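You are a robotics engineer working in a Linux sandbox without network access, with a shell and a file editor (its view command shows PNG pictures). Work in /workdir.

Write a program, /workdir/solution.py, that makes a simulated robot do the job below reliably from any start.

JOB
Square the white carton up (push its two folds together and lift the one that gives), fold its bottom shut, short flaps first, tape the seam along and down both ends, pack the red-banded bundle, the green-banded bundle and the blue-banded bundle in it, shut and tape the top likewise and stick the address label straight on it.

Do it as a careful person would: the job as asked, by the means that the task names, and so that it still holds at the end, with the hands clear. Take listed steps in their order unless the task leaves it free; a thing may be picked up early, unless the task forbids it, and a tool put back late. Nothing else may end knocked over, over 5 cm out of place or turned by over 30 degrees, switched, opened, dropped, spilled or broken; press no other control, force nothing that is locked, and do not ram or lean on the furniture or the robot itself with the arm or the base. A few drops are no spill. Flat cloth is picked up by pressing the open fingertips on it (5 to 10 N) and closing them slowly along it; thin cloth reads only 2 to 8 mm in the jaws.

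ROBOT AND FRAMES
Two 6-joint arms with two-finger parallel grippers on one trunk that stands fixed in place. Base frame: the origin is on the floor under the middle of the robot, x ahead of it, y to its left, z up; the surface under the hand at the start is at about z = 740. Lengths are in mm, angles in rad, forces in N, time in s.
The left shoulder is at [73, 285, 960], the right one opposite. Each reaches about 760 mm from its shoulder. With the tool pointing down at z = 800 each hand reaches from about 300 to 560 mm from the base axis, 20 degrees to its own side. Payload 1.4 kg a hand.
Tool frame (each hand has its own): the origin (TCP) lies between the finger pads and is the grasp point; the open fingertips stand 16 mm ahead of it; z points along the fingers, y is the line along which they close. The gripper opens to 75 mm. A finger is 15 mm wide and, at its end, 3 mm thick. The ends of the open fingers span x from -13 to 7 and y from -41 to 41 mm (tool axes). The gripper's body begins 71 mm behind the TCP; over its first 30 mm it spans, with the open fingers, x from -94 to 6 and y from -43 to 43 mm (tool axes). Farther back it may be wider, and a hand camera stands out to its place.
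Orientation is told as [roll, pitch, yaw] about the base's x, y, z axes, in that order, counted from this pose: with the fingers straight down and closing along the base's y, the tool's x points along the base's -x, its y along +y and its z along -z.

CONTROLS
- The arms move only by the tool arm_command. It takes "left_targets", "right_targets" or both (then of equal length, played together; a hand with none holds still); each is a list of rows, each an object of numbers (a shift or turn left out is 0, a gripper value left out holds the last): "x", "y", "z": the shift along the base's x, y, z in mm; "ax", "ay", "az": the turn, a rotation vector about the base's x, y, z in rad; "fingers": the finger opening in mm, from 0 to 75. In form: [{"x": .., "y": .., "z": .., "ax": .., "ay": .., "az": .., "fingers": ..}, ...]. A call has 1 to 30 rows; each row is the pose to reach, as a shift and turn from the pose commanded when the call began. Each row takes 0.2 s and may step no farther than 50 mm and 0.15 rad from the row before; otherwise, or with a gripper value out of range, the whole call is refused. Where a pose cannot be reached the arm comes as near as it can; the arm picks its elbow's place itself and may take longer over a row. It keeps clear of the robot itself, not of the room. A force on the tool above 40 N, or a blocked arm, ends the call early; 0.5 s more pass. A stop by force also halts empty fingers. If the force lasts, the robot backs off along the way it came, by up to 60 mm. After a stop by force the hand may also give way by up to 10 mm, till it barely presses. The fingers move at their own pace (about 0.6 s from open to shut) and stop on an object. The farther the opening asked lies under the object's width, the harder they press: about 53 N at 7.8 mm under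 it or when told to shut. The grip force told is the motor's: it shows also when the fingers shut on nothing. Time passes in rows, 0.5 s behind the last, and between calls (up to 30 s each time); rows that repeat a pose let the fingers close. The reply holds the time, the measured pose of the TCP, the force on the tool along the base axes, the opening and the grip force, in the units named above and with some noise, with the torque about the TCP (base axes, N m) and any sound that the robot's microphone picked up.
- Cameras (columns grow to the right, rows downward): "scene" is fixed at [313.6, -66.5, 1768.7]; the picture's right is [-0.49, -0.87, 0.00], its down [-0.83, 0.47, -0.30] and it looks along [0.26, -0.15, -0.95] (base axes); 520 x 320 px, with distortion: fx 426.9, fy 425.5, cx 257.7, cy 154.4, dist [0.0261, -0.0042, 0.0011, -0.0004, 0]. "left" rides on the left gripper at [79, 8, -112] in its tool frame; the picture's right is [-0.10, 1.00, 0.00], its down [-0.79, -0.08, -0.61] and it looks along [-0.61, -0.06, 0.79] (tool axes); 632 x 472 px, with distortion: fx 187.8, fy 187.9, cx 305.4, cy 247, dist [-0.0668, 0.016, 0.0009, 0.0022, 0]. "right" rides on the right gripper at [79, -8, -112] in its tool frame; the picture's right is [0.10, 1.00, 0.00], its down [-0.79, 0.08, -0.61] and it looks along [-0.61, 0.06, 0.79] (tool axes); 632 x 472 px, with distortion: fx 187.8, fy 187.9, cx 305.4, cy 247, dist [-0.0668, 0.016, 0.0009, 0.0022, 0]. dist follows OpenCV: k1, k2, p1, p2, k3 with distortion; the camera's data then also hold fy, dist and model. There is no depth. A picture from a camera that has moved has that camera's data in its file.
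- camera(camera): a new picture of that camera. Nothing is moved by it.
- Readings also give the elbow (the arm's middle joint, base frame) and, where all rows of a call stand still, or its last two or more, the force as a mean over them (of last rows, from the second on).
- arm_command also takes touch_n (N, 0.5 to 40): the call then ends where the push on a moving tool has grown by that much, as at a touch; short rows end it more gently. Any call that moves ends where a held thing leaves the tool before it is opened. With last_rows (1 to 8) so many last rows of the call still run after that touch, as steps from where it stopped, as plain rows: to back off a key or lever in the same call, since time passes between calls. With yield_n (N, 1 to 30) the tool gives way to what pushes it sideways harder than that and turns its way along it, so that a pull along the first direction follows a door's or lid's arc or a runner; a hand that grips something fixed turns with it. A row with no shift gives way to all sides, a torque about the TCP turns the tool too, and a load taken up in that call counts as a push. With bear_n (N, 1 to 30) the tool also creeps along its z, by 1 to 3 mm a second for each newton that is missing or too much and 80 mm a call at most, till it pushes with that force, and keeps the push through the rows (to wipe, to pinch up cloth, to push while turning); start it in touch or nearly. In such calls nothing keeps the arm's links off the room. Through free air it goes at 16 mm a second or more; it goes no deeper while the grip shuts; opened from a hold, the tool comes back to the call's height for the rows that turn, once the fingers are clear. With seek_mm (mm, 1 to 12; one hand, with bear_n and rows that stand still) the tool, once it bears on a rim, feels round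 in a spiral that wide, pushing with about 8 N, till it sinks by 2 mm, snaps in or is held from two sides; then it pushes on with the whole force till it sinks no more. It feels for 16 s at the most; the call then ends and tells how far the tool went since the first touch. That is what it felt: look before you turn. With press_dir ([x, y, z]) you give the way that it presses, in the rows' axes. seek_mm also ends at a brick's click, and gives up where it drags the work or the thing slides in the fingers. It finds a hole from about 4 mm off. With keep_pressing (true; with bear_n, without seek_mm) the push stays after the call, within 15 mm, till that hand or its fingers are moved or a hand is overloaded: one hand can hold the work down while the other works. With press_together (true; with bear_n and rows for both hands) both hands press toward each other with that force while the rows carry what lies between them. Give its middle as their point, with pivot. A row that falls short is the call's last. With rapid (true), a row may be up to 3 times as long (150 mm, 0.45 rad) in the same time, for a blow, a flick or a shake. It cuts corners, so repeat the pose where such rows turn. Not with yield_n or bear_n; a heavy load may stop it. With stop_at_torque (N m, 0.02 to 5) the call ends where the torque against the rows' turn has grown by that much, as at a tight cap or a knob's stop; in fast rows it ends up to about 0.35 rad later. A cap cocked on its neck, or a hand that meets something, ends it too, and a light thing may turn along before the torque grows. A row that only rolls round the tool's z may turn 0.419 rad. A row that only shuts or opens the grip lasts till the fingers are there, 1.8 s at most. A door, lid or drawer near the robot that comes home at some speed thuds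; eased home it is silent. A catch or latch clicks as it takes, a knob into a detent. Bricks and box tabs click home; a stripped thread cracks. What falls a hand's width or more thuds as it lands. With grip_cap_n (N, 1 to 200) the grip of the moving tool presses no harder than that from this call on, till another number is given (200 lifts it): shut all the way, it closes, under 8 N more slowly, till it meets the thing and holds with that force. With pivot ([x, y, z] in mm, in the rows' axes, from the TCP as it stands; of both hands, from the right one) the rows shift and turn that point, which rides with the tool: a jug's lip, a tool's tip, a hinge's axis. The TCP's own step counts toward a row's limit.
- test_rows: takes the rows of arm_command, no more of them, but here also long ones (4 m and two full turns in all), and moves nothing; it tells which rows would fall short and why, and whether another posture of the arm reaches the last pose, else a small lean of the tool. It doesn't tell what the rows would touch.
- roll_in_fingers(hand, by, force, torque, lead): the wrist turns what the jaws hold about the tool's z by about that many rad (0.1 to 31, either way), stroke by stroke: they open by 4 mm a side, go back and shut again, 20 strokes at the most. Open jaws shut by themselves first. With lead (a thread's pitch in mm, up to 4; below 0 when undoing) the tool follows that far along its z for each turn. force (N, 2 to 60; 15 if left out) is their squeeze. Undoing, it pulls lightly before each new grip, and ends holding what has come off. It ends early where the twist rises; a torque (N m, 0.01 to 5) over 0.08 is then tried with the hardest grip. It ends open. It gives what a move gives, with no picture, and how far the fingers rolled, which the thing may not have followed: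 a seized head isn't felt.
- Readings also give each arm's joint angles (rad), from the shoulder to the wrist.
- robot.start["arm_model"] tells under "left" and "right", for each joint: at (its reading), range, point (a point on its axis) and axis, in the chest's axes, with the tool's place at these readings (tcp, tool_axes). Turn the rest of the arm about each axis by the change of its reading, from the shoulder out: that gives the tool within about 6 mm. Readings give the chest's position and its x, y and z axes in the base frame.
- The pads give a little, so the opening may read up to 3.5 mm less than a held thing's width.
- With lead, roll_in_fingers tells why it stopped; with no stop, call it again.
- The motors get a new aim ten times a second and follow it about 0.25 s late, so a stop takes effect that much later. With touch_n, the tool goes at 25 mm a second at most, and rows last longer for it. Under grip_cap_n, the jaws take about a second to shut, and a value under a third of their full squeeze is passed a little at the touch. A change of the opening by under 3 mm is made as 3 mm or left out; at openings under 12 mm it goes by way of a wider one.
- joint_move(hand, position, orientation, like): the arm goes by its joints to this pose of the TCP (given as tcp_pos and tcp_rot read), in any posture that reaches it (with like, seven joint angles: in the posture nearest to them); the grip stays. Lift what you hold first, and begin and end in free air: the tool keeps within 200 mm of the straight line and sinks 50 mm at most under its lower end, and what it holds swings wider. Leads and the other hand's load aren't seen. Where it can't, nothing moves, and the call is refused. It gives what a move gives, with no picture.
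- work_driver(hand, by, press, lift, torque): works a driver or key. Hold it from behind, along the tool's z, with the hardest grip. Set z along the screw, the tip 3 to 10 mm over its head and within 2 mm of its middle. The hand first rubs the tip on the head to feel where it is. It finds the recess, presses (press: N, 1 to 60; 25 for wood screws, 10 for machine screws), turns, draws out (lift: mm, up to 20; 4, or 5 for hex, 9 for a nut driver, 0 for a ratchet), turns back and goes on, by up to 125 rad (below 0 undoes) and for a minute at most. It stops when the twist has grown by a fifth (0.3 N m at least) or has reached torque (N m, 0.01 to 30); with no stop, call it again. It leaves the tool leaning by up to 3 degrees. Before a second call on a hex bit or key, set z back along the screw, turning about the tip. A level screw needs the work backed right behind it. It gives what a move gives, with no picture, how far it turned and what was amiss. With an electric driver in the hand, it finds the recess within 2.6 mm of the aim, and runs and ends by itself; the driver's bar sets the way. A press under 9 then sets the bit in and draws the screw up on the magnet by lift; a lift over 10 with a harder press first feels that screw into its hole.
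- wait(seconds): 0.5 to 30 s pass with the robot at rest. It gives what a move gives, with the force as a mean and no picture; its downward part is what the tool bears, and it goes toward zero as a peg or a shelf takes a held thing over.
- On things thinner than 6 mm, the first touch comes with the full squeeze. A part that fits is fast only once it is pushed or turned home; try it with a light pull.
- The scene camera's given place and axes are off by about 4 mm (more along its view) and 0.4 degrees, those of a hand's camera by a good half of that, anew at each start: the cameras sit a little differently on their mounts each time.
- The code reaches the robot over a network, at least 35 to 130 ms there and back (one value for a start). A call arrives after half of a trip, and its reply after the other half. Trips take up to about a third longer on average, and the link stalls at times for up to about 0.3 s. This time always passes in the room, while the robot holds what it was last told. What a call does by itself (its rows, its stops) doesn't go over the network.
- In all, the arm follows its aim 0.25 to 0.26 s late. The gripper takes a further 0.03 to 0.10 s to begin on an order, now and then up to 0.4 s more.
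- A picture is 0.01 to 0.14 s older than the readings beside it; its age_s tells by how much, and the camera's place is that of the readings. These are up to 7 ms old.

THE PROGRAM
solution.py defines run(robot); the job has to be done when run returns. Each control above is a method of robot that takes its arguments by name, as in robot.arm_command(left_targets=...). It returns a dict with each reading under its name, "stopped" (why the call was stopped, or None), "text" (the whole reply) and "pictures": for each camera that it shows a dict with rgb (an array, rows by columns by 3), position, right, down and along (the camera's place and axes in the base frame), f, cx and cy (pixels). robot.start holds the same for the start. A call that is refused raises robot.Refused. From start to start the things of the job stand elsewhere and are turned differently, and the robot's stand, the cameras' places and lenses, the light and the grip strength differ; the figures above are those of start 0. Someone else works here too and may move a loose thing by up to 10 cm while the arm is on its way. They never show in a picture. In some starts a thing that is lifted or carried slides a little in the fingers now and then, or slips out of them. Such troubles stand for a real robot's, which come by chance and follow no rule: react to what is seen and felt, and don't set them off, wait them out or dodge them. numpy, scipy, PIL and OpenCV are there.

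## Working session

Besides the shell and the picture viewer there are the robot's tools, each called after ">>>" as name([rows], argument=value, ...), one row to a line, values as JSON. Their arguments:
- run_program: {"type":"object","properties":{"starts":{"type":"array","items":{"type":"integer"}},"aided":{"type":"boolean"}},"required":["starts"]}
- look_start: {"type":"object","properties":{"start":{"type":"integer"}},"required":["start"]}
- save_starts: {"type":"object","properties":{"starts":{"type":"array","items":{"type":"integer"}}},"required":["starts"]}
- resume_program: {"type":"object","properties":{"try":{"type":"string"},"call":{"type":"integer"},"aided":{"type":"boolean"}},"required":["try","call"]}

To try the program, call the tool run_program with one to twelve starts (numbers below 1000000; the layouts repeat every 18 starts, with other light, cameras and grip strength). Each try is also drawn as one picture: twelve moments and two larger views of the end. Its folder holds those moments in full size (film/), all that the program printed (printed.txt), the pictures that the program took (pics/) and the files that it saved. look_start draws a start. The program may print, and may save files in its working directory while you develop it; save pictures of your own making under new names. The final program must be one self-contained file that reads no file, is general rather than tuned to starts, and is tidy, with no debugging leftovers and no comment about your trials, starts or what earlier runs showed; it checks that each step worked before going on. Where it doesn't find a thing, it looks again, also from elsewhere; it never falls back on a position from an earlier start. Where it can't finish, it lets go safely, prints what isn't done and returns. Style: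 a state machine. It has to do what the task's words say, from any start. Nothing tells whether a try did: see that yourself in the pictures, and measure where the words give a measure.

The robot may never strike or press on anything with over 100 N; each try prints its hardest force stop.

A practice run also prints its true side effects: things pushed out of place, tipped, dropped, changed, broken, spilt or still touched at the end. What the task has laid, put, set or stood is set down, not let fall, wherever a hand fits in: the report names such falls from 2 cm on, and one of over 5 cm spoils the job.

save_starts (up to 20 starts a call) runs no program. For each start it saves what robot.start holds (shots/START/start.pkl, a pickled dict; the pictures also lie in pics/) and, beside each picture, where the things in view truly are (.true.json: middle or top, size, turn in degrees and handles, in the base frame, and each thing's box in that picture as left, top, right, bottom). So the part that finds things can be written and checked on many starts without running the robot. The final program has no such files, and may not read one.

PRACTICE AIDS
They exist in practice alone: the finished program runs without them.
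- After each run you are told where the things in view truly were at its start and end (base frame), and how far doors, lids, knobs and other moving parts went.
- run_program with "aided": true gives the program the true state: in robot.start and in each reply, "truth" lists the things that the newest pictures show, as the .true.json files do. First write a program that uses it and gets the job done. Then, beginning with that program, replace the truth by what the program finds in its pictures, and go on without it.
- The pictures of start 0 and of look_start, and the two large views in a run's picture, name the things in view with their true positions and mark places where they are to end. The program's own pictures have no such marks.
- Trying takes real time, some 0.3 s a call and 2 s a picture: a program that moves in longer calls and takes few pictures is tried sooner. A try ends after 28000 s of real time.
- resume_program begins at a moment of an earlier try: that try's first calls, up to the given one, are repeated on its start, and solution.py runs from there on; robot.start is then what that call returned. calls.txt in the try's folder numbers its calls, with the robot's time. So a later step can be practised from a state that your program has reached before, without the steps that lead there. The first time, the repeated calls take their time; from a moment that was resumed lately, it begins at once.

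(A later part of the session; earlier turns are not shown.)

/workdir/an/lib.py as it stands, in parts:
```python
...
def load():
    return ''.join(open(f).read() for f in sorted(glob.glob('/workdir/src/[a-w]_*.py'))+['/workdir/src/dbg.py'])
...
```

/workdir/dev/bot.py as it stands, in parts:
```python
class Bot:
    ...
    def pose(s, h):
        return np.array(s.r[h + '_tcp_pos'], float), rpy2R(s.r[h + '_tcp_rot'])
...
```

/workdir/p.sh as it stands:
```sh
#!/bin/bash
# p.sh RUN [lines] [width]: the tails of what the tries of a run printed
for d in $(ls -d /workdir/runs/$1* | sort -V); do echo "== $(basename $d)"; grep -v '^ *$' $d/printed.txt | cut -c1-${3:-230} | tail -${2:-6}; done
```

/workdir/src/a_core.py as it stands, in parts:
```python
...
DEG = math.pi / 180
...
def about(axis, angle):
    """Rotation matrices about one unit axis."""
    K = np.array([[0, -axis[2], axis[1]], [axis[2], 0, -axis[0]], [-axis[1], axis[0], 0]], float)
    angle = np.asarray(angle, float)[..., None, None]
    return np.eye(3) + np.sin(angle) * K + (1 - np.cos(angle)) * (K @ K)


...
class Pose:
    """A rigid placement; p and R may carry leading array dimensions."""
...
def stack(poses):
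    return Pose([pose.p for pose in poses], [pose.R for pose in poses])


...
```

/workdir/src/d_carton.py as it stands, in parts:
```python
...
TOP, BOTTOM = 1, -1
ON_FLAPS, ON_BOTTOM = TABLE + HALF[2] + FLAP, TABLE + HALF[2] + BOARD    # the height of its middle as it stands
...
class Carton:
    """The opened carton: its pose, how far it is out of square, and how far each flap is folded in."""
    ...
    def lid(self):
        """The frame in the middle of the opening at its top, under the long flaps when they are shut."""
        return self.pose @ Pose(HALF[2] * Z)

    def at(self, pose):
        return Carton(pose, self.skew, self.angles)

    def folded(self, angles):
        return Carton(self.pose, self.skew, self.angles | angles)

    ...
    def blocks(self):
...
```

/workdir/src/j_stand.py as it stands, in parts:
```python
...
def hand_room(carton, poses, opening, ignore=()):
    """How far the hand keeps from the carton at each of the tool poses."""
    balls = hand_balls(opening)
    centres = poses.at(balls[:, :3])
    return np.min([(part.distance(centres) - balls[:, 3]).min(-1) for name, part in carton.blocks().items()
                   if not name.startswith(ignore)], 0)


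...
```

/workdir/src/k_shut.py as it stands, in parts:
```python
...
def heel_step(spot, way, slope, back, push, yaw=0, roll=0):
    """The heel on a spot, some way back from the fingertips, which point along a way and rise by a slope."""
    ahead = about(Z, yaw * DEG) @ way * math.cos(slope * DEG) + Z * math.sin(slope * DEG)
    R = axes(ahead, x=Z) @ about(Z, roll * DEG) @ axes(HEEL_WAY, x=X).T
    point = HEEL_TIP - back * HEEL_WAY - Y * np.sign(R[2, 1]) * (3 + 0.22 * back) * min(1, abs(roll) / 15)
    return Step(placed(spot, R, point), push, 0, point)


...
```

>>> resume_program(try="086_start6", call=204, aided=true)

```text
start 6: the program ran to its end; ended at 540 s after 99 calls; force stops 0; side effects: bundle red is still touched; bundle green is still touched; bundle blue is still touched; order carton back bottom is still touched; order carton front bottom is still touched; picture: runs/088_start6/film.png
truly, at the start (base frame, mm): red-banded bundle middle [506.0, -210.0, 757.0], turned -76.0 degrees; white carton inside top [280.0, -216.0, 818.0], turned -135.0 degrees; green-banded bundle middle [407.0, -18.0, 757.0], turned 102.0 degrees; blue-banded bundle middle [508.0, 81.0, 757.0], turned -119.0 degrees; address label middle [590.0, -110.0, 815.0], turned -135.0 degrees; white carton front top flap middle [374.0, -310.0, 742.0], turned to 0.0 degrees (shut 90.0, open 0.0); white carton back top flap middle [268.0, -416.0, 751.0], turned to 0.0 degrees (shut 90.0, open 0.0); white carton left top flap middle [396.0, -283.0, 748.0], turned to 0.0 degrees (shut 90.0, open 0.0); white carton back wall middle [205.0, -354.0, 751.0], turned to 178.0 degrees (shut 90.0, open 0.0); white carton left wall middle [336.0, -223.0, 748.0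], turned to 2.0 degrees (shut 90.0, open 0.0); carton leaflet middle [505.0, -547.0, 873.0], turned -135.0 degrees; white carton left bottom flap middle [276.0, -163.0, 748.0], turned to 0.0 degrees (shut 90.0, open 0.0); white carton front bottom flap middle [248.0, -185.0, 742.0], turned to 0.0 degrees (shut 90.0, open 0.0); white carton back bottom flap middle [142.0, -291.0, 751.0], turned to 0.0 degrees (shut 90.0, open 0.0); red tape gun middle [30.0, -548.0, 769.0], turned -35.0 degrees; label feeder middle [609.0, -128.0, 777.0], turned -135.0 degrees
truly, at the end (base frame, mm): white carton middle [482.0, -250.0, 866.0], turned 91.0 degrees; red-banded bundle middle [77.0, -105.0, 873.0], turned -15.0 degrees; white carton inside top [406.0, -251.0, 911.0], turned 91.0 degrees; green-banded bundle middle [76.0, -10.0, 873.0], turned 165.0 degrees; blue-banded bundle middle [80.0, 84.0, 873.0], turned -15.0 degrees; address label middle [590.0, -110.0, 815.0], turned -135.0 degrees; white carton back bottom flap middle [367.0, -245.0, 917.0], turned to 89.3 degrees (shut 90.0, open 0.0); white carton right bottom flap middle [403.0, -174.0, 913.0], turned to 89.7 degrees (shut 90.0, open 0.0); white carton left bottom flap middle [408.0, -321.0, 913.0], turned to 89.7 degrees (shut 90.0, open 0.0); white carton front bottom flap middle [444.0, -250.0, 917.0], turned to 89.7 degrees (shut 90.0, open 0.0); white carton back wall middle [329.0, -245.0, 866.0], turned to 92.6 degrees (shut 90.0, open 0.0); white carton right wall middle [404.0, -136.0, 866.0], turned to 87.4 degrees (shut 90.0, open 0.0); white carton left wall middle [407.0, -359.0, 866.0], turned to 87.4 degrees (shut 90.0, open 0.0); white carton back top flap middle [332.0, -245.0, 778.0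], turned to 4.8 degrees (shut 90.0, open 0.0); white carton right top flap middle [405.0, -136.0, 781.0], turned to 0.0 degrees (shut 90.0, open 0.0); white carton left top flap middle [407.0, -359.0, 781.0], turned to 0.0 degrees (shut 90.0, open 0.0)
truly, parts that move: white carton front top flap turns from 90 (shut) to 0 (open) degrees: 0 at the start, 0 to 1.4 on the way, 1.3 at the end; white carton back top flap turns from 90 (shut) to 0 (open) degrees: 0 at the start, -2 to 6.7 on the way, 4.8 at the end; white carton left top flap turns from 90 (shut) to 0 (open) degrees: 0 at the start, 0 to 0 on the way, 0 at the end; white carton back wall turns from 90 (shut) to 0 (open) degrees: 178 at the start, 92 to 178 on the way, 92.6 at the end; white carton left wall turns from 90 (shut) to 0 (open) degrees: 2 at the start, 2 to 88 on the way, 87.4 at the end; white carton left bottom flap turns from 90 (shut) to 0 (open) degrees: 0 at the start, -0.5 to 98.8 on the way, 89.7 at the end; white carton front bottom flap turns from 90 (shut) to 0 (open) degrees: 0 at the start, -2.4 to 89.7 on the way, 89.7 at the end; white carton back bottom flap turns from 90 (shut) to 0 (open) degrees: 0 at the start, -7 to 90.1 on the way, 89.3 at the end
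```

```bash
cd /workdir && ./p.sh 088 130 150 | grep -v "^   \[[0-9]*\] [0-35-7] "
```

```text
== 088_start6
[204] -> line_up t=368 real=1
   locate_carton 207r (-1 -2 1 y0.2 s-1 1 2 -0 3) 0.79
   locate_carton 209r (2 -1 1 y0.2 s1 1 1 1 1) 0.65
[209] -> fold_short t=0 real=19
   locate_carton 212l (-1 -1 -0 y-0.0 s-0 -1 2 0 2) 0.57
   [218] 4 -0.1 | [ 409. -215.  866.] yaw -91  th 102 L38 R-0 F-7 B0 | l-5,1,-0 r-1,1,-2
   [222] 8 0.7 | [ 396. -208.  871.] yaw -96 [ 0.04 -0.    1.  ] th 93 L92 R-0 F-2 B0 | l-3,3,-0 r-1,1,-2
   [223] 9 0.7 | [ 397. -204.  874.] yaw -96 [ 0.07 -0.    1.  ] th 93 L103 R-0 F-2 B0 | l-6,2,-3 r-1,1,-2
   [224] 10 0.2 | [ 397. -204.  874.] yaw -96 [ 0.08 -0.    1.  ] th 93 L103 R-0 F-2 B0 | l-7,2,-4 r-1,1,-2
   locate_carton 228r (-3 2 1 y0.2 s-0 1 0 2 1) 0.68
   locate_carton 230r (-3 -1 1 y-0.4 s1 -2 4 2 3) 0.73
[230] -> fold_short t=0 real=67
   locate_carton 233r (2 -3 0 y-0.2 s-0 0 1 1 1) 0.64
   [240] 4 -0.3 | [ 395. -215.  866.] yaw -96  th 93 L54 R41 F-2 B0 | l1,2,2 r0,-1,-4
   [244] 8 -1.6 | [ 391. -224.  866.] yaw -97  th 93 L54 R93 F-1 B-1 | l2,2,2 r1,-2,-7
   [245] 9 -2.0 | [ 391. -224.  866.] yaw -97  th 93 L54 R99 F-1 B-1 | l2,2,2 r1,-2,-6
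   [246] 10 -2.0 | [ 391. -224.  866.] yaw -97  th 93 L54 R99 F-1 B-1 | l2,2,2 r1,-2,-6
   locate_carton 249r (2 -2 1 y0.2 s-0 -2 0 0 1) 0.72
   locate_carton 251r (1 -1 1 y0.1 s-0 -1 -2 0 1) 0.58
[251] -> line_up t=0 real=106
   locate_carton 253r (-1 0 1 y1.8 s-1 -0 -1 1 1) 0.62
   locate_carton 256r (2 -3 1 y0.0 s0 -1 -0 0 1) 0.58
[256] -> fold_short t=0 real=123
[256] -> fold_long t=0 real=123
   locate_carton 258r (2 -0 -2 y0.3 s0 -2 -1 -0 -0) 0.55
   locate_carton 266l (-2 16 2 y-2.4 s1 -13 -3 -1 0) 0.34
   [275] 4 -0.7 | [ 385. -243.  866.] yaw -95  th 92 L103 R93 F27 B-1 | l-2,-7,-6 r1,-3,-9
   [276] off | [ 386. -243.  866.] yaw -94  th 92 L88 R80 F27 B-2 | l-2,-6,-6 r-2,2,-3
   [281] 4 1.0 | [ 404. -247.  868.] yaw -90  th 93 L90 R90 F90 B-1 f7 | l-4,3,-7 r-2,2,-3
   locate_carton 283r (-0 16 0 y1.5 s1 -0 -0 1 0) 0.00
   locate_carton 290l (-2 23 4 y0.2 s1 0 0 0 1) 0.23
   [297] 4 0.1 | [ 404. -248.  866.] yaw -89  th 93 L90 R90 F89 B30 f5 | l7,7,2 r8,-3,-6
   [301] 8 -2.0 | [ 405. -248.  866.] yaw -89  th 93 L90 R90 F89 B89 f5 | l0,1,-4 r8,-2,-6
   [302] 9 -2.0 | [ 405. -248.  866.] yaw -89  th 93 L90 R90 F89 B90 f5 | l2,0,-3 r8,-2,-7
   [303] shut | [ 406. -247.  866.] yaw -89  th 93 L90 R90 F89 B90 f5 | l2,0,-3 r1,0,0
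[303] -> take_gun t=540 real=190
end 303
```

View /workdir/runs/088_start6/film.png

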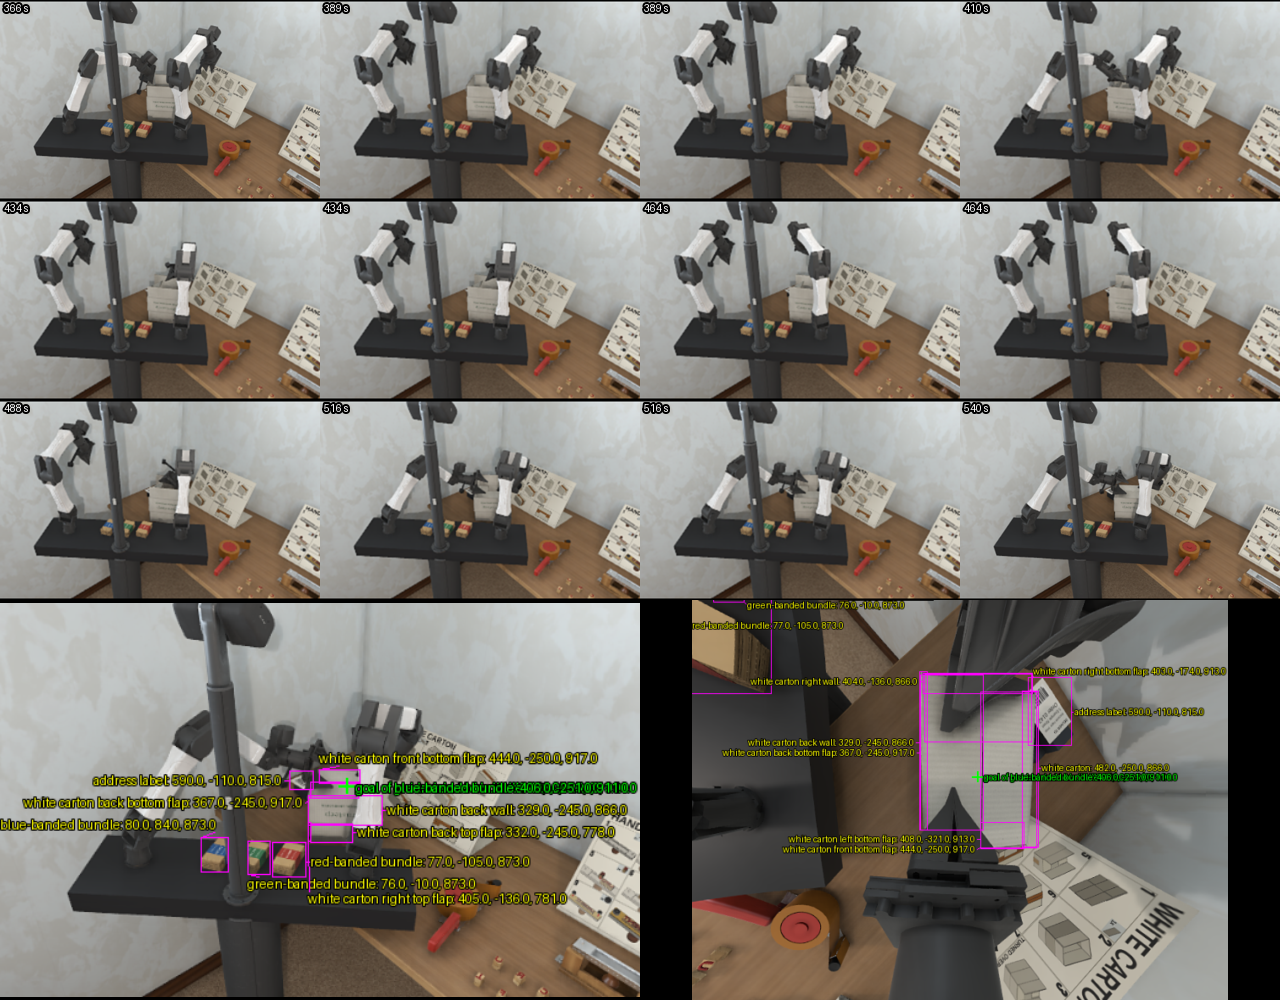

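```bash
cd /workdir && ./p.sh 088 130 150 | sed -n '/\[256\] -> fold_long/,$p' | cut -c1-120
```

```text
[256] -> fold_long t=0 real=123
   locate_carton 258r (2 -0 -2 y0.3 s0 -2 -1 -0 -0) 0.55
   [261] 0 0.0 | [ 391. -225.  866.] yaw -97  th 93 L54 R57 F-1 B-1 | l1,2,2 r-0,0,-2
   [262] 1 0.0 | [ 388. -235.  866.] yaw -96  th 93 L64 R71 F-1 B-1 | l1,2,2 r0,-2,-5
   [263] 2 0.0 | [ 383. -243.  866.] yaw -94  th 92 L84 R87 F-1 B-1 | l1,2,2 r3,-5,-16
   [264] 3 0.0 | [ 384. -242.  866.] yaw -94  th 92 L102 R93 F-1 B-1 | l1,2,2 r1,-5,-9
   locate_carton 266l (-2 16 2 y-2.4 s1 -13 -3 -1 0) 0.34
   [271] 0 0.0 | [ 384. -243.  866.] yaw -95  th 92 L103 R93 F-1 B-1 | l-1,-3,-9 r1,-5,-9
   [272] 1 0.0 | [ 384. -242.  866.] yaw -94  th 92 L103 R93 F-1 B-1 | l-2,-1,-8 r1,-5,-9
   [273] 2 0.0 | [ 384. -243.  866.] yaw -95  th 92 L103 R93 F8 B-1 | l-2,-4,-8 r1,-5,-9
   [274] 3 0.0 | [ 385. -243.  866.] yaw -95  th 92 L103 R93 F17 B-1 | l-3,-8,-6 r1,-3,-9
   [275] 4 -0.7 | [ 385. -243.  866.] yaw -95  th 92 L103 R93 F27 B-1 | l-2,-7,-6 r1,-3,-9
   [276] off | [ 386. -243.  866.] yaw -94  th 92 L88 R80 F27 B-2 | l-2,-6,-6 r-2,2,-3
   [277] 0 -1.4 | [ 392. -249.  866.] yaw -95  th 92 L88 R80 F27 B-2 | l2,-7,-1 r-2,2,-3
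   [278] 1 -1.4 | [ 404. -254.  866.] yaw -95  th 92 L88 R80 F28 B-2 | l6,-6,12 r-2,2,-3
   [279] 2 -1.4 | [ 415. -257.  865.] yaw -95  th 92 L88 R81 F29 B-2 | l8,-3,28 r-2,2,-3
   [280] 3 -1.4 | [ 406. -256.  866.] yaw -94  th 93 L89 R86 F56 B-2 f4 | l7,6,21 r-2,2,-3
   [281] 4 1.0 | [ 404. -247.  868.] yaw -90  th 93 L90 R90 F90 B-1 f7 | l-4,3,-7 r-2,2,-3
   locate_carton 283r (-0 16 0 y1.5 s1 -0 -0 1 0) 0.00
   [287] 0 0.0 | [ 404. -247.  868.] yaw -90  th 93 L90 R90 F90 B-1 f7 | l-3,2,-7 r7,-3,-5
   [288] 1 0.0 | [ 404. -248.  866.] yaw -89  th 93 L90 R90 F90 B-1 f6 | l-2,1,-7 r8,-4,-6
   locate_carton 290l (-2 23 4 y0.2 s1 0 0 0 1) 0.23
   [293] 0 0.0 | [ 405. -248.  866.] yaw -89  th 93 L90 R90 F90 B-2 f5 | l-0,1,-6 r8,-2,-6
   [294] 1 0.0 | [ 405. -248.  866.] yaw -89  th 93 L90 R90 F89 B-2 f5 | l0,-0,-5 r8,-2,-6
   [295] 2 0.0 | [ 405. -248.  866.] yaw -89  th 93 L90 R90 F89 B7 f5 | l3,3,-3 r8,-3,-6
   [296] 3 0.0 | [ 404. -248.  866.] yaw -89  th 93 L90 R90 F89 B15 f6 | l5,8,1 r8,-3,-6
   [297] 4 0.1 | [ 404. -248.  866.] yaw -89  th 93 L90 R90 F89 B30 f5 | l7,7,2 r8,-3,-6
   [298] 5 0.4 | [ 405. -248.  866.] yaw -89  th 93 L90 R90 F89 B69 f5 | l3,-10,-21 r8,-2,-6
   [299] 6 -2.0 | [ 405. -248.  866.] yaw -89  th 93 L90 R90 F89 B78 f5 | l1,-4,-17 r9,-2,-6
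   [300] 7 -2.0 | [ 405. -248.  866.] yaw -89  th 93 L90 R90 F89 B85 f5 | l1,-1,-10 r8,-2,-6
   [301] 8 -2.0 | [ 405. -248.  866.] yaw -89  th 93 L90 R90 F89 B89 f5 | l0,1,-4 r8,-2,-6
   [302] 9 -2.0 | [ 405. -248.  866.] yaw -89  th 93 L90 R90 F89 B90 f5 | l2,0,-3 r8,-2,-7
   [303] shut | [ 406. -247.  866.] yaw -89  th 93 L90 R90 F89 B90 f5 | l2,0,-3 r1,0,0
[303] -> take_gun t=540 real=190
end 303
```

```bash
cd /workdir && cat an/lib.py | head -60; cat > an/f1.py <<'E'
exec(open('/workdir/an/lib.py').read()); exec(load())
K=Carton(Pose([430,-190,ON_FLAPS],about(Z,-90*DEG)))
for y in (26,32,38):
  for yaw in (-8,0,8):
    out=''
    for roll in (-16,-8,0,8):
        st=heel_step(K.lid.at([-5,y,0]),-K.pose.R[:,0],0,59,0*Z,yaw,roll)
        P=stack([st.pose])
        r=[hand_room(K.folded({('front',TOP):a*DEG,('left',TOP):1.57,('right',TOP):1.57}),P,0,tuple(n for n in K.blocks() if n!='carton front flap 1'))[0] for a in (32,45,55)]
        b=hand_room(K,P,0,tuple(n for n in K.blocks() if n!='carton back flap 1'))[0]
        out+=f' | {roll:3d}: F {r[0]:3.0f}{r[1]:4.0f}{r[2]:4.0f} B {b:3.0f}'
    print(y,yaw,out)
E
python3 an/f1.py
```

```text
import glob,pickle,json,os,sys
os.environ['DRY']='1'
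def load():
    return ''.join(open(f).read() for f in sorted(glob.glob('/workdir/src/[a-w]_*.py'))+['/workdir/src/dbg.py'])
def truth(n):
    return {t['name']:t for f in glob.glob(f'/workdir/shots/{n}/pics/*.true.json') for t in json.load(open(f))['things']}
class Rb:
    def __init__(s,n=1): s.start=pickle.load(open(f'/workdir/shots/{n}/start.pkl','rb'))
def records(f):
    out=[]; f=open(f,'rb')
    while True:
        try: out.append(pickle.load(f))
        except EOFError: return out
def rundir(r): return sorted(glob.glob(f'/workdir/runs/{r}'+('' if '_' in r else '*')))[-1]
def stored(r, calls=None, last=True):
    """the job (as at the last picture loaded) and the shots of a run"""
    d=rundir(r); job=Job(Rb(1)); shots=[]
    recs=records(d+'/shots.pkl'); files=sorted((f for f in glob.glob(d+'/pics/*.png') if 'scene' not in f), key=lambda f:int(os.path.basename(f).split('_')[0]))[-len(recs):]
    for (call,name,pic,fz,T),f in zip(recs,files):
        if calls is not None and call not in calls: continue
        TRUTH.clear(); thaw(job,fz); pic['rgb']=cv2.imread(f)[...,::-1].copy()
        s=Shot(job,getattr(job,name),pic); s.call=call; s.truth=T; shots.append(s)
    return job,shots
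def draw(s, *outlines, gamma=0.8, blocks=()):
    im=(255*(s.rgb/255.)**gamma).astype(np.uint8)[...,::-1].copy(); im[s.blank]=im[s.blank]*0.6+(40,0,40); c=s.camera()
    for o,col in zip(outlines,((0,255,0),(0,0,255),(255,0,0),(0,255,255),(255,0,255),(255,255,0))*3):
        ok=o.faces(c.p)
        for t in blocks: ok&=~t.hides(c.p,o.points)
        for p in s.pixels(c.local(o.points[ok])):
            if np.abs(p).max()<2000: im[min(max(int(p[1]+.5),0),im.shape[0]-1),min(max(int(p[0]+.5),0),im.shape[1]-1)]=col; cv2.circle(im,(int(p[0]+.5),int(p[1]+.5)),1,col,-1)
    im=im[::-1,::-1].copy(); cv2.putText(im,str(getattr(s,'call',''))+s.arm.name[0],(30,40),0,0.7,(0,255,255),2); return im
def sheet(ims,n=3,scale=0.75,name='a'):
    ims=[cv2.resize(i,None,fx=scale,fy=scale,interpolation=cv2.INTER_AREA if scale<1 else cv2.INTER_CUBIC) for i in ims]
    while len(ims)%n: ims.append(ims[0]*0)
    cv2.imwrite(f'/workdir/v/{name}.png',np.vstack([np.hstack(ims[i:i+n]) for i in range(0,len(ims),n)]))
os.makedirs('/tmp/dry',exist_ok=True); os.chdir('/tmp/dry')
def real(): return load().replace("if DRY:\n    def locate_bundle","if 0:\n    def locate_bundle")
def kdiff(K,T):
    d=K.pose.p-T.pose.p; return f"({d[0]:.0f} {d[1]:.0f} {d[2]:.0f} y{wrap(yaw_of(K.pose)-yaw_of(T.pose))/DEG:.1f} s{(K.skew-T.skew)/DEG:.1f} "+' '.join(f'{(K.angles[s,1]-T.angles[s,1])/DEG:.0f}' for s in SIDES)+')'
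26 -8  | -16: F  10   1  -9 B   5 |  -8: F  13   0 -10 B   8 |   0: F  15  -2 -10 B   6 |   8: F  12  -4  -8 B   4
26 0  | -16: F  12   2  -4 B  -3 |  -8: F  14   5  -5 B  -1 |   0: F  16   2  -6 B   4 |   8: F  16   0  -5 B   3
26 8  | -16: F  13   4   1 B -11 |  -8: F  16   7  -0 B  -8 |   0: F  18   7  -1 B  -4 |   8: F  21   5  -1 B   1
32 -8  | -16: F  16   6  -3 B  -1 |  -8: F  19   6  -4 B   2 |   0: F  20   4  -5 B  -0 |   8: F  17   2  -5 B  -2
32 0  | -16: F  18   7   2 B  -9 |  -8: F  20  10   1 B  -7 |   0: F  22   8  -0 B  -2 |   8: F  22   6  -0 B  -3
32 8  | -16: F  19   9   7 B -17 |  -8: F  22  12   6 B -14 |   0: F  24  13   5 B -10 |   8: F  26  11   5 B  -5
38 -8  | -16: F  22  11   3 B  -7 |  -8: F  25  12   2 B  -4 |   0: F  26   9   1 B  -6 |   8: F  23   8  -1 B  -8
38 0  | -16: F  24  13   8 B -15 |  -8: F  26  16   7 B -13 |   0: F  28  14   5 B  -8 |   8: F  27  12   5 B  -9
38 8  | -16: F  25  14  12 B -18 |  -8: F  28  17  12 B -20 |   0: F  30  19  10 B -16 |   8: F  32  17  10 B -11
```

```bash
cd /workdir && cat old/x/x_gun.py old/e/e55.py old/e/e56.py | cut -c1-220
```

```text
ROLLER, ROLLER_R = np.array([108.0, -59, 0]), 12.5
GUN_BALLS = np.array([(26 * math.cos(a), 26 * math.sin(a), 0, 30) for a in np.arange(6) * math.pi / 3] + [(110, -62, z, 13) for z in (-16, 0, 16)] + [(70, -35, z, 18) for z in (-12, 12)]
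                     + [(x, -24, 0, 16) for x in range(-70, -181, -22)], float)
def true_gun():
    t = TRUTH['red tape gun']; return Pose(t['centre'], about(Z, t['yaw'] * DEG)) @ Pose([31.4, 6.2, 0])
def gun_grip(x=-90, tilt=0.0, depth=4, flip=1):
    R = about(Y, -tilt * DEG) @ axes(-Z, x=X if flip else -X); return Pose(np.array([x, -24, 0]) + depth * R[:, 2], R)
def gun_pose(centre, t, alpha):
    """the roller's centre, the way of travel, and the handle's angle above it"""
    a = alpha * DEG; x = -(math.cos(a) * t + math.sin(a) * Z); y = -math.sin(a) * t + math.cos(a) * Z; R = np.column_stack([x, y, np.cross(x, y)])
    return Pose(centre - R @ ROLLER, R)
def look_at(b, arm, spot, eye, wide=25):
    """a pose from which the camera, near eye, sees the spot"""
    cam = np.array([79, 8 * arm.side, -112.]); view = unit([-0.1, 0, 1]); eyes = eye + np.random.default_rng(0).normal(0, wide, (12, 3)); P = []
    for e in eyes:
        ok = TURNS[(TURNS @ view) @ unit(spot - e) > 0.96]; P.append((e - ok @ cam, ok))
    P = Pose(np.vstack([p[0] for p in P]), np.vstack([p[1] for p in P])); r = b.rate(arm, P); print('look', round(r.max(), 2)); return P[int((r + 0.1 * P.R[:, 2, 0]).argmax())]
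def gun_truth(b):
    for t in b.reply.get('truth') or []:
        if 'tape' in t['name']: print('    ', {k: v for k, v in t.items() if k not in ('box',)})
def ring(radius, z, count=40):
    spots = [np.array([math.cos(a), math.sin(a), 0]) for a in np.arange(count + 1) * 2 * math.pi / count]
    return [(radius * a + z * Z, radius * b + z * Z, unit(a + b)) for a, b in zip(spots, spots[1:])]
def redness(shot):
    rgb = shot.rgb.astype(np.float32); return rgb[..., 0] - 1.4 * rgb[..., 1]
def refine(shot, image, outline, pose, prior, radii=(10, 6, 3, 2), least=12, seen=None):
    camera, change = shot.camera(), np.zeros(6); image = blurred(image, 0.8)
    for radius in radii:
        at, normal = outline.pixels(shot, pose.nudged(change), camera)
        found, good = find_edges(image, at, normal, radius, least); good &= shot.inside(at) & (True if seen is None else seen)
        if good.sum() < 10: return pose, 0, 9
        def misfit(x): return ((shot.project(pose.nudged(x).at(outline.points[good]), camera) - found[good]) * normal[good]).sum(-1)
        change = solve(misfit, change, prior, max(0.5, radius / 5), 4)[0]
    return pose.nudged(change), good.mean(), np.median(np.abs(misfit(change)))
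HUB = Outline(ring(38, 26), 10, 1)
def tape(b, K, g, pics=False):
    L, R = b.left, b.right; pt = g.local(ROLLER); t = K.pose.R[:, 0] * np.sign(K.pose.R[1, 0]); F = Pose(K.pose.p + 53.5 * Z, axes(Z, x=t)); y = F.R[:, 1]; d = np.zeros(3)
    def G(s, h, a): return gun_pose(F.at(d + [s, 0, h]), t, a) @ g
    def go(*rows):
        b.follow({R: [Step(G(s, h, a), ft * t - fz * Z, point=pt) for s, h, a, ft, fz in rows]}, 45); K2 = true_box(b); print(BASE + b.calls, rows[-1], np.round(F.local(K2.pose.p)), end=''); brief(b, R, F, pt)
        return F.local(R.true_pose().at(pt))
    go((-140, -48, 85, 0, 0)); b.settle(R); go((-125.5, -48, 85, 3, 0)); p = go((-125.5, -48, 85, 6.5, 0), (-125.5, -48, 85, 6.5, 0)); d[0] = 0 if DRY else np.clip(p[0] + 125.5, -8, 8)
    go((-125.5, -16, 85, 6, -1)); go((-127, -16, 85, 0, 0), (-131, 19, 85, 0, -1), (-104, 19, 82, 0, 0)); p = go((-104, 12.5, 82, 0, 3), (-104, 12.5, 82, 0, 6)); d[2] = 0 if DRY else np.clip(p[2] - 12.5, -8, 8)
    go((-65, 12.5, 82, 1, 6)); go((-25, 12.5, 82, 1, 6))
    b.move(L, L.aim.pose, speed=60); b.shift(L, 70 * Z + 40 * t); park(b); show_box(b)
    go((20, 12.5, 60, 1, 6)); go((65, 12.5, 38, 1, 6)); go((104, 12.5, 18, 1, 6)); go((106, 15, 18, 0, 0), (133, 17, 10, 0, 0), (133, -24, 0, 0, 0)); b.settle(R); MEMO['d'] = d
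    near(b, K, g)
def near(b, K, g):
    L, R = b.left, b.right; pt = g.local(ROLLER); t = K.pose.R[:, 0] * np.sign(K.pose.R[1, 0]); F = Pose(K.pose.p + 53.5 * Z, axes(Z, x=t)); d = MEMO['d']
    def G(s, h, a): return gun_pose(F.at(d + [s, 0, h]), t, a) @ g
    def go(*rows):
        b.follow({R: [Step(G(s, h, a), ft * t - fz * Z, point=pt) for s, h, a, ft, fz in rows]}, 45); K2 = true_box(b); print(BASE + b.calls, rows[-1], np.round(F.local(K2.pose.p)), end=''); brief(b, R, F, pt)
    qs = [R.reach(G(*x))[0] for x in ((126, -24, 0), (126, -66, 0), (126, -66, 32))]; qs += [R.order(q, R.torques(q, -6 * t, pt)) for q in qs]; opts = []; down = TURNS[TURNS[:, 2, 2] < -0.4]; push = -9 * Z + 2.5 * t
    for s in (40, 65, 85):
        for k in (-55, 55):
            P = Pose(F.at([s, k, 0]) - down @ TIP, down); r = b.rate(L, P, opening=0, touching=True, ignore=('arm',)); ok = np.flatnonzero(r > 0.4)
            if not len(ok): continue
            q = L.reach(P[ok])[0]; q = np.array([q, [L.order(x, L.torques(x, push, TIP)) for x in q]]); r = b.clearance(L, q, opening=0, ignore=('carton',), other_q=qs).min(0); opts.append((r.max(), s, k, P[ok][int(r.arg
    r, s, k, P = max(opts, key=lambda o: o[0]); print('press', round(r, 2), s, k, P.R[:, 2] @ F.R)
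    b.travel(L, P + 25 * Z, 0); b.settle(L); b.move(L, P, push=-4 * Z, speed=60); brief(b, L, F); b.move(L, P, push=push, speed=60); brief(b, L, F)
    go((125.5, -24, 0, -2.5, 0)); go((125.5, -24, 0, -6, 0)); go((125.5, -66, 0, -6, 1)); snap(b, L, 'l0')
    for a in (12, 22, 28, 34): go((125.5, -66, a, -5, 0))
    go((125.5, -66, 32, 0, 0), (150, -66, 20, 0, 0)); snap(b, L, 'l1')
    b.move(L, P, speed=60); b.shift(L, 60 * Z); park(b); show_box(b)
def run(robot):
    b = Body(robot); restore(b); L, R = b.left, b.right
    K = show_box(b); K.pose = level(K.pose); g = Pose([-6, -3, 0]) @ gun_grip(-80, 0)
    pt = g.local(ROLLER); t = K.pose.R[:, 0] * np.sign(K.pose.R[1, 0]); F = Pose(K.pose.p + 53.5 * Z, axes(Z, x=t)); d = MEMO['d']
    def G(s, h, a): return gun_pose(F.at(d + [s, 0, h]), t, a) @ g
    def go(*rows):
        b.follow({R: [Step(G(s, h, a), ft * t - fz * Z, point=pt) for s, h, a, ft, fz in rows]}, 45); K2 = true_box(b); print(BASE + b.calls, rows[-1], np.round(F.local(K2.pose.p)), end=''); brief(b, R, F, pt)
    pass
    park(b)
    for a in (5, 15, 22, 28, 34, 40, 50): go((125.5, -66, a, 0, 0)); snap(b, R, f'a{a}')
    go((150, -66, 50, 0, 0)); snap(b, R, 'b0'); go((200, -66, 30, 0, 0)); snap(b, R, 'b1'); snap(b, L, 'b2'); snap(b, 'scene', 'b3')
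    print(' ' * 2500)
def run(robot):
    b = Body(robot); restore(b); L, R = b.left, b.right; b.things['mast'] = MAST
    K = show_box(b); K.pose = level(K.pose)
    G = flat_pose(199, -571, -15 * DEG, 769) @ Pose([31.4, 6.2, 0]); P = G @ Pose([-6, -3, 0]) @ gun_grip(-80, 0); b.travel(R, P + 50 * Z, pace=0.8); b.settle(R); b.move(R, P + 1 * Z, speed=40); R.weight = (0, TIP); b.mo
    b.things['red tape gun'] = block(G, (-195, -70, -29), (125, 57, 29))
    K = flip(b, K, flat_pose(450, -140, -90 * DEG, TABLE + 53.5)); snap(b, L, 'l0'); snap(b, R, 'r0')
    print(' ' * 2500)
```

```bash
cd /workdir && cat src/h_bundles.py src/g_survey.py
```

```text
# ---------------------------------------------------------------- handling the bundles

def both_ways(poses):
    return join(poses, Pose(R=about(Z, math.pi)) @ poses)


def pitched(degrees):
    return about(Y, np.asarray(degrees) * DEG) @ READ_UPRIGHT


def bundle_grips():
    """Grips of a bundle, a row for each place and pitch, with the holds that they turn into, and their costs.

    The first of a row is square; the others are askew, and the bundle turns true as the fingers shut.
    """
    rows, slants = grid((0, -20, 20, -32, 32), span(70, 10)), grid((0, -10, 10, -20, 20), (0, -11, 11, -22, 22))
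    middles, turns = Pose(rows[:, None, :1] * X + 17 * Z), pitched(rows[:, 1])[:, None]
    square = Pose((6 + np.abs(slants[:, :1]) / 2 + 0 * rows[:, None, :1]) * Z, turns.repeat(len(slants), 1))
    grips = middles @ Pose(R=about(Z, slants[:, 1] * DEG) @ about(X, slants[:, 0] * DEG)) @ square
    balls, shifts = hand_balls(74), span(8, 2)[:, None] * Y
    room = np.array([(bundle_block(Pose()).distance((grips + shift).at(balls[:, :3])) - balls[:, 3]).min(-1)
                     for shift in shifts])
    cost = (np.abs(rows) @ [1 / 200, 1 / 600] + np.maximum(np.abs(rows[:, 1]) - 45, 0) / 150)[:, None]
    cost = cost + np.abs(slants) @ [1 / 70, 1 / 90] + np.maximum(5 - room.max(0), 0) ** 2 / 25
    centred = shifts[(room - np.abs(shifts[:, 1:2, None]) / 100).argmax(0)]
    return both_ways(grips + centred), both_ways(middles @ square), np.tile(cost, (2, 1))


BUNDLE_BALLS = grid((-40, -13, 13, 40), (-18.5, 18.5), (9, 25), [9])
FOOT = grid((-49, -16, 16, 49), (-27.5, 0, 27.5), [17])
GRIPS, HOLDS, GRIP_COSTS = bundle_grips()
PACK_GRIPS = both_ways(stack([Pose([12, 0, 23], pitched(20))]))
SHELF_PLACES = slid(Pose(SHELF_TOP * Z), grid((75, 100), (-105, -10, 85), (-15, 0, 15)))


def grip_scores(job, arm, colour, pose, grips):
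    """Scores grips of a bundle at a pose, and the way down to them."""
    options = dict(opening=70, touching=True, ignore=('arm', 'bundle ' + colour))
    return np.minimum(*(job.rate(arm, pose @ grips + height * Z, **options) for height in (0, 45)))


def find_bundle(job, colour):
    """Looks for a bundle where it was last, and then all over the table."""
    pose = job.bundles[colour]
    arm = job.nearer_arm(pose.p)
    job.rest(job.other(arm))
    found = locate_bundle([job.look_from(arm, pose.at(FOOT + 20 * Z))], colour, pose, 130)
    if not found:
        job.rest(job.left)
        found = locate_bundle(overview(job), colour, flat_pose(450, -150, 0), (350, 500))
    if not found:
        raise Failed(f'the {colour}-banded bundle is lost')
    job.note_bundle(colour, found)


def pick_bundle(job, arm, colour, grip, hold):
    """Takes a bundle up with a grip that leaves it in this hold."""
    planned = job.bundles[colour]
    job.rest(job.other(arm))
    job.travel(arm, planned @ grip + 50 * Z, 74)
    pose = locate_bundle([job.shot(arm)], colour, planned, 120, rise=5)
    job.note_bundle(colour, pose) if pose else find_bundle(job, colour)
    if not pose or np.max(np.divide(planned.gap(pose), (30, 0.3))) > 1 or arm.reach(pose @ grip)[1] < -0.01:
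        raise Failed(f'the {colour}-banded bundle is not where it was')
    job.move(arm, pose @ grip + 38 * Z)
    job.settle(arm, 1.5)
    job.move(arm, pose @ grip, speed=60)
    job.settle(arm, 2)
    if arm.true_pose().p[2] > arm.aim.pose.p[2] + 4 or not 46 < job.grip(arm, 0) < 67:
        job.grip(arm, 74)
        job.shift(arm, 50 * Z)
        raise Failed(f'the {colour}-banded bundle was not gripped')
    del job.things['bundle ' + colour]
    arm.hold(hold, BUNDLE_BALLS, 0.8)
    job.shift(arm, 45 * Z, speed=80)


def carry_bundle(job, arm, colour, grip, hold, goal):
    pick_bundle(job, arm, colour, grip, hold)
    job.travel(arm, goal @ hold + 30 * Z)
    job.settle(arm, 3)
    job.move(arm, goal @ hold, speed=40)
    job.grip(arm, 72)
    job.note_bundle(colour, goal)
    job.shift(arm, 50 * Z)
    found = locate_bundle([job.shot(arm)], colour, goal, 30)
    job.note_bundle(colour, found) if found else find_bundle(job, colour)


def move_bundle(job, colour, goals, worth, good, least):
    """Carries a bundle to the goal of most worth that is good. Tells whether a grip above the least served."""
    goals, worth = goals[worth > 0], np.tile(worth[worth > 0], 2)
    goals, options = join(goals, goals @ Pose(R=about(Z, math.pi))), []
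    for arm in job.arms:
        scores = grip_scores(job, arm, colour, job.bundles[colour], GRIPS)
        scores = np.where(scores > 0.15, np.minimum(scores, 0.8) - GRIP_COSTS, -9)
        usable = np.flatnonzero(scores.max(1) > least)
        ease = arm.reach(goals[:, None] @ HOLDS[usable, 0])[1] / 0.2
        total = np.where(ease > 0.25, worth[:, None] + 0.3 * np.minimum(ease, 1) + scores.max(1)[usable], -9)
        for k in np.flatnonzero(total.max(1, initial=-9) > -9):
            options += [(total[k, n], arm, goals[k], usable[n], scores[usable[n]].argmax())
                        for n in np.argsort(-total[k])[:4] if total[k, n] > -9]
    for _, arm, goal, number, slant in sorted(options, key=lambda option: -option[0])[:400]:
        if grip_scores(job, arm, colour, goal, HOLDS[[number], slant])[0] > 0.3 and good(goal):
            carry_bundle(job, arm, colour, GRIPS[number, slant], HOLDS[number, slant], goal)
            return True
    return False


def to_shelf(job, colour, least):
    room = np.min([np.full(len(SHELF_PLACES.p), 60.0)]
                  + [bundle_block(pose).distance(SHELF_PLACES.at(FOOT)).min(-1)
                     for other, pose in job.bundles.items() if other != colour], 0)
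    ease = np.minimum(*(job.right.reach(SHELF_PLACES[:, None] @ PACK_GRIPS + height * Z)[1] for height in (0, 60)))
    worth = np.where(room > 22, np.minimum(ease.max(1) / 0.25, 1), -1)
    return move_bundle(job, colour, SHELF_PLACES, worth - norm(SHELF_PLACES.p - job.bundles[colour].p) / 1500,
                       lambda goal: grip_scores(job, job.right, colour, goal, PACK_GRIPS).max() > 0.3, least)


def into_reach(job, colour, least):
    """Lays a bundle where it can be taken from above."""
    pose = job.bundles[colour]
    goals = slid(pose, grid(span(240, 30), span(240, 30), np.arange(0, 180, 30)))
    room = job.table_room(goals.at(FOOT), ('bundle ' + colour,))
    goals, room = goals[room > 12], room[room > 12]
    upright = HOLDS[(HOLDS.R[:, 0, 2, 2] < -0.75) & (HOLDS.p[:, 0, 0] == 0), 0]
    ease = np.max([np.clip(arm.reach(goals[:, None] @ upright)[1] / 0.2, 0, 1).sum(1) for arm in job.arms], 0)
    worth = np.minimum(ease / 6, 1) + np.minimum(room, 40) / 100 - norm(goals.p - pose.p) / 1000 - 0.5
    return move_bundle(job, colour, goals, worth, lambda goal: max(
        grip_scores(job, arm, colour, goal, upright).max() for arm in job.arms) > 0.5, least)


def shelve(job):
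    """Makes room on the table: the bundles wait on the robot's own shelf till the carton is ready."""
    for colour in BANDS:
        if 'bundle ' + colour not in job.things:
            find_bundle(job, colour)
    lying = [colour for colour, pose in job.bundles.items() if pose.p[2] < TABLE + 20]
    if not lying:
        return place_flat
    for least in (0.4, 0.1, -1):
        if any(move(job, colour, least) for move in (to_shelf, into_reach) for colour in lying):
            return shelve
    raise Failed('no bundle can be reached')


# ---------------------------------------------------------------- getting to know the place

def overview(job):
    """Pictures of the whole table from high above."""
    arm, shots = job.right, []
    for heading, roll in ((0.55, 1.2), (1.0, 0), (0.15, -1.6), (-0.4, -1.2), (-1.0, -1.7), (-1.0, 1.2)):
        job.travel(arm, arm.tool([heading, -0.1, 1.45, 1.5, math.pi / 2, roll]))
        shots.append(job.shot(arm))
    return shots


def find_flat(shots):
    """The flat carton's pose and the sightings of it, in pictures that are not yet calibrated."""
    guesses = [search([shot], FLAT, flat_pose(350, -250, 0), (240, 300), 90, 20) for shot in shots]
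    guesses += [slid(guess, (0, 0, 180)) for guess in guesses]
    seen = [list(filter(None, (sighting(shot, FLAT.at(guess)) for shot in shots))) for guess in guesses]
    return max(zip(guesses, seen), key=lambda pair: sum(len(one[1]) for one in pair[1]))


def find_table(shots, things):
    """The frame in the table's front left corner, x along its front, given places of things that lie on it."""
    changes = grid(np.arange(-560, -30, 6), [0], span(24, 1.5))
    poses = flat_pose(*things.mean(0)[:2], 0) @ Pose(R=about(Z, (changes[:, 2] - 135) * DEG)) @ Pose(changes * X)
    poses = poses[poses.inverse().at(things)[..., 0].min(-1) > 15]
    side = poses[support(shots, TABLE_SIDE, poses, 7).argmax()]
    x = fit(shots, lambda x: TABLE_SIDE.at(side.nudged([x[0], 0, 0, 0, 0, x[1]])), (8, 2))[0]
    side = side.nudged([x[0], 0, 0, 0, 0, x[1]])
    depths = side.local(things)[:, 1].min() + np.arange(-260, -18, 3.0)
    points = side.at(grid(depths, np.arange(20, 900, 10), [0])[:, [1, 0, 2]])
    total, count = 0, 0
    for shot in shots:
        white, warm = (shot.colour_at(colour, points).reshape(len(depths), -1, 8) for colour in (whiteness, warmth))
        step = sum(np.abs((values[4:] - values[:-4]).mean(-1)) for values in (np.log(white + 0.1), warm))
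        usual = middle(white[warm > 0.3])
        wood = ((warm[4:] > 0.3) & (white[:-4] < 1.25 * usual + 0.6)).all(-1) & np.isfinite(step)
        total, count = total + np.where(wood, np.minimum(step, 0.2), 0).sum(-1), count + wood.sum(-1)
    return side @ Pose(depths[2 + (total / (count + 15)).argmax()] * Y)


def feeder_part(shots, label):
    """How much of the feeder's dark foot shows where it would, behind a label that lies so."""
    points = label.at(grid(span(50, 10), (50, 65, 78), [-50]))
    return sum(((shot.colour_at(warmth, points) < 0.1) & (shot.colour_at(whiteness, points) < 0.9)).sum()
               for shot in shots)


def place_things(job, shots):
    """Finds the things on the table in pictures, and notes them as obstacles. Gives the names of those not found."""
    missing = []
    for colour in BANDS:
        pose = locate_bundle(shots, colour, flat_pose(500, -50, 0), (300, 400))
        job.note_bundle(colour, pose) if pose else missing.append(f'the {colour}-banded bundle')
    pose, part = locate(shots, LABEL, flat_pose(640, -50, 0, LABEL_HEIGHT), (260, 360), 90, 9)
    pose = max((pose, slid(pose, (0, 0, 180))), key=lambda one: feeder_part(shots, one))
    job.note_label(pose) if part > 0.4 else missing.append('the label')
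    pose, part = locate(shots, GUN, flat_pose(200, -550, 0, GUN_HEIGHT), (260, 240), 180, 12)
    job.note_gun(pose) if part > 0.4 else missing.append('the tape gun')
    pose, part = locate(shots, LEAFLET, flat_pose(520, -380, -125 * DEG), (260, 340), 60, 18)
    if part > 0.4:
        job.things['leaflet'] = block(pose @ LEAN, (-215, 0, -30), (215, 312, 4))
    job.table = find_table(shots, np.array([pose.p for pose in (job.flat, *job.bundles.values())]))
    job.things['wall'] = block(job.table, (-200, -2000, -800), (0, 2000, 2000))
    return missing


def varied_views(job, arm, count):
    """Tool poses that show the flat carton from postures as unlike as can be, in a short order."""
    poses, _, part = job.viewpoints(arm, job.flat.at(FLAT.points[::8]), (200, 430), (0.45, 1), 15000)
    q = arm.reach(poses)[0]
    q = q[(job.clearance(arm, q) > 45) & (part > min(0.6, 0.8 * part.max()))]
    chosen, order = [arm.q], [arm.q]
    while len(chosen) <= min(count, len(q)):
        chosen.append(q[np.min([norm((q - one) * [1.5, 1.5, 1.5, 1, 1, 0.6]) for one in chosen], 0).argmax()])
    chosen.pop(0)
    while chosen:
        order.append(chosen.pop(int(np.argmin([np.abs(one - order[-1]).max() for one in chosen]))))
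    return [arm.true_pose(one) for one in order[1:]]


def study_arm(job, arm, sightings):
    """Learns an arm's errors by looking at the flat carton from many sides. Gives the pictures."""
    shots = []
    for pose in varied_views(job, arm, 10):
        job.travel(arm, pose, margin=30)
        shots.append(job.shot(arm))
        seen = sighting(shots[-1], FLAT.at(job.flat))
        if seen:
            sightings.append(seen)
            job.flat = calibrate(sightings, FLAT, job.flat)[0]
    return shots


def survey(job):
    """Finds the things, and learns from the flat carton how far the arms are off their readings."""
    job.rest(job.left)
    job.shot(job.left)
    shots = overview(job)
    guess, sightings = find_flat(shots)
    if len(sightings) < 2:
        raise Failed('the flat carton is not in sight')
    job.flat = calibrate(sightings, FLAT, guess)[0]
    job.note_flat(job.flat)
    place_things(job, shots)
    for arm in (job.right, job.left):
        study_arm(job, arm, sightings)
        job.rest(arm)
    if len(sightings) < 12:
        raise Failed('the flat carton was not seen often enough')
    missing = place_things(job, overview(job))
    if missing:
        raise Failed('not found: ' + ', '.join(missing))
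    return shelve
```

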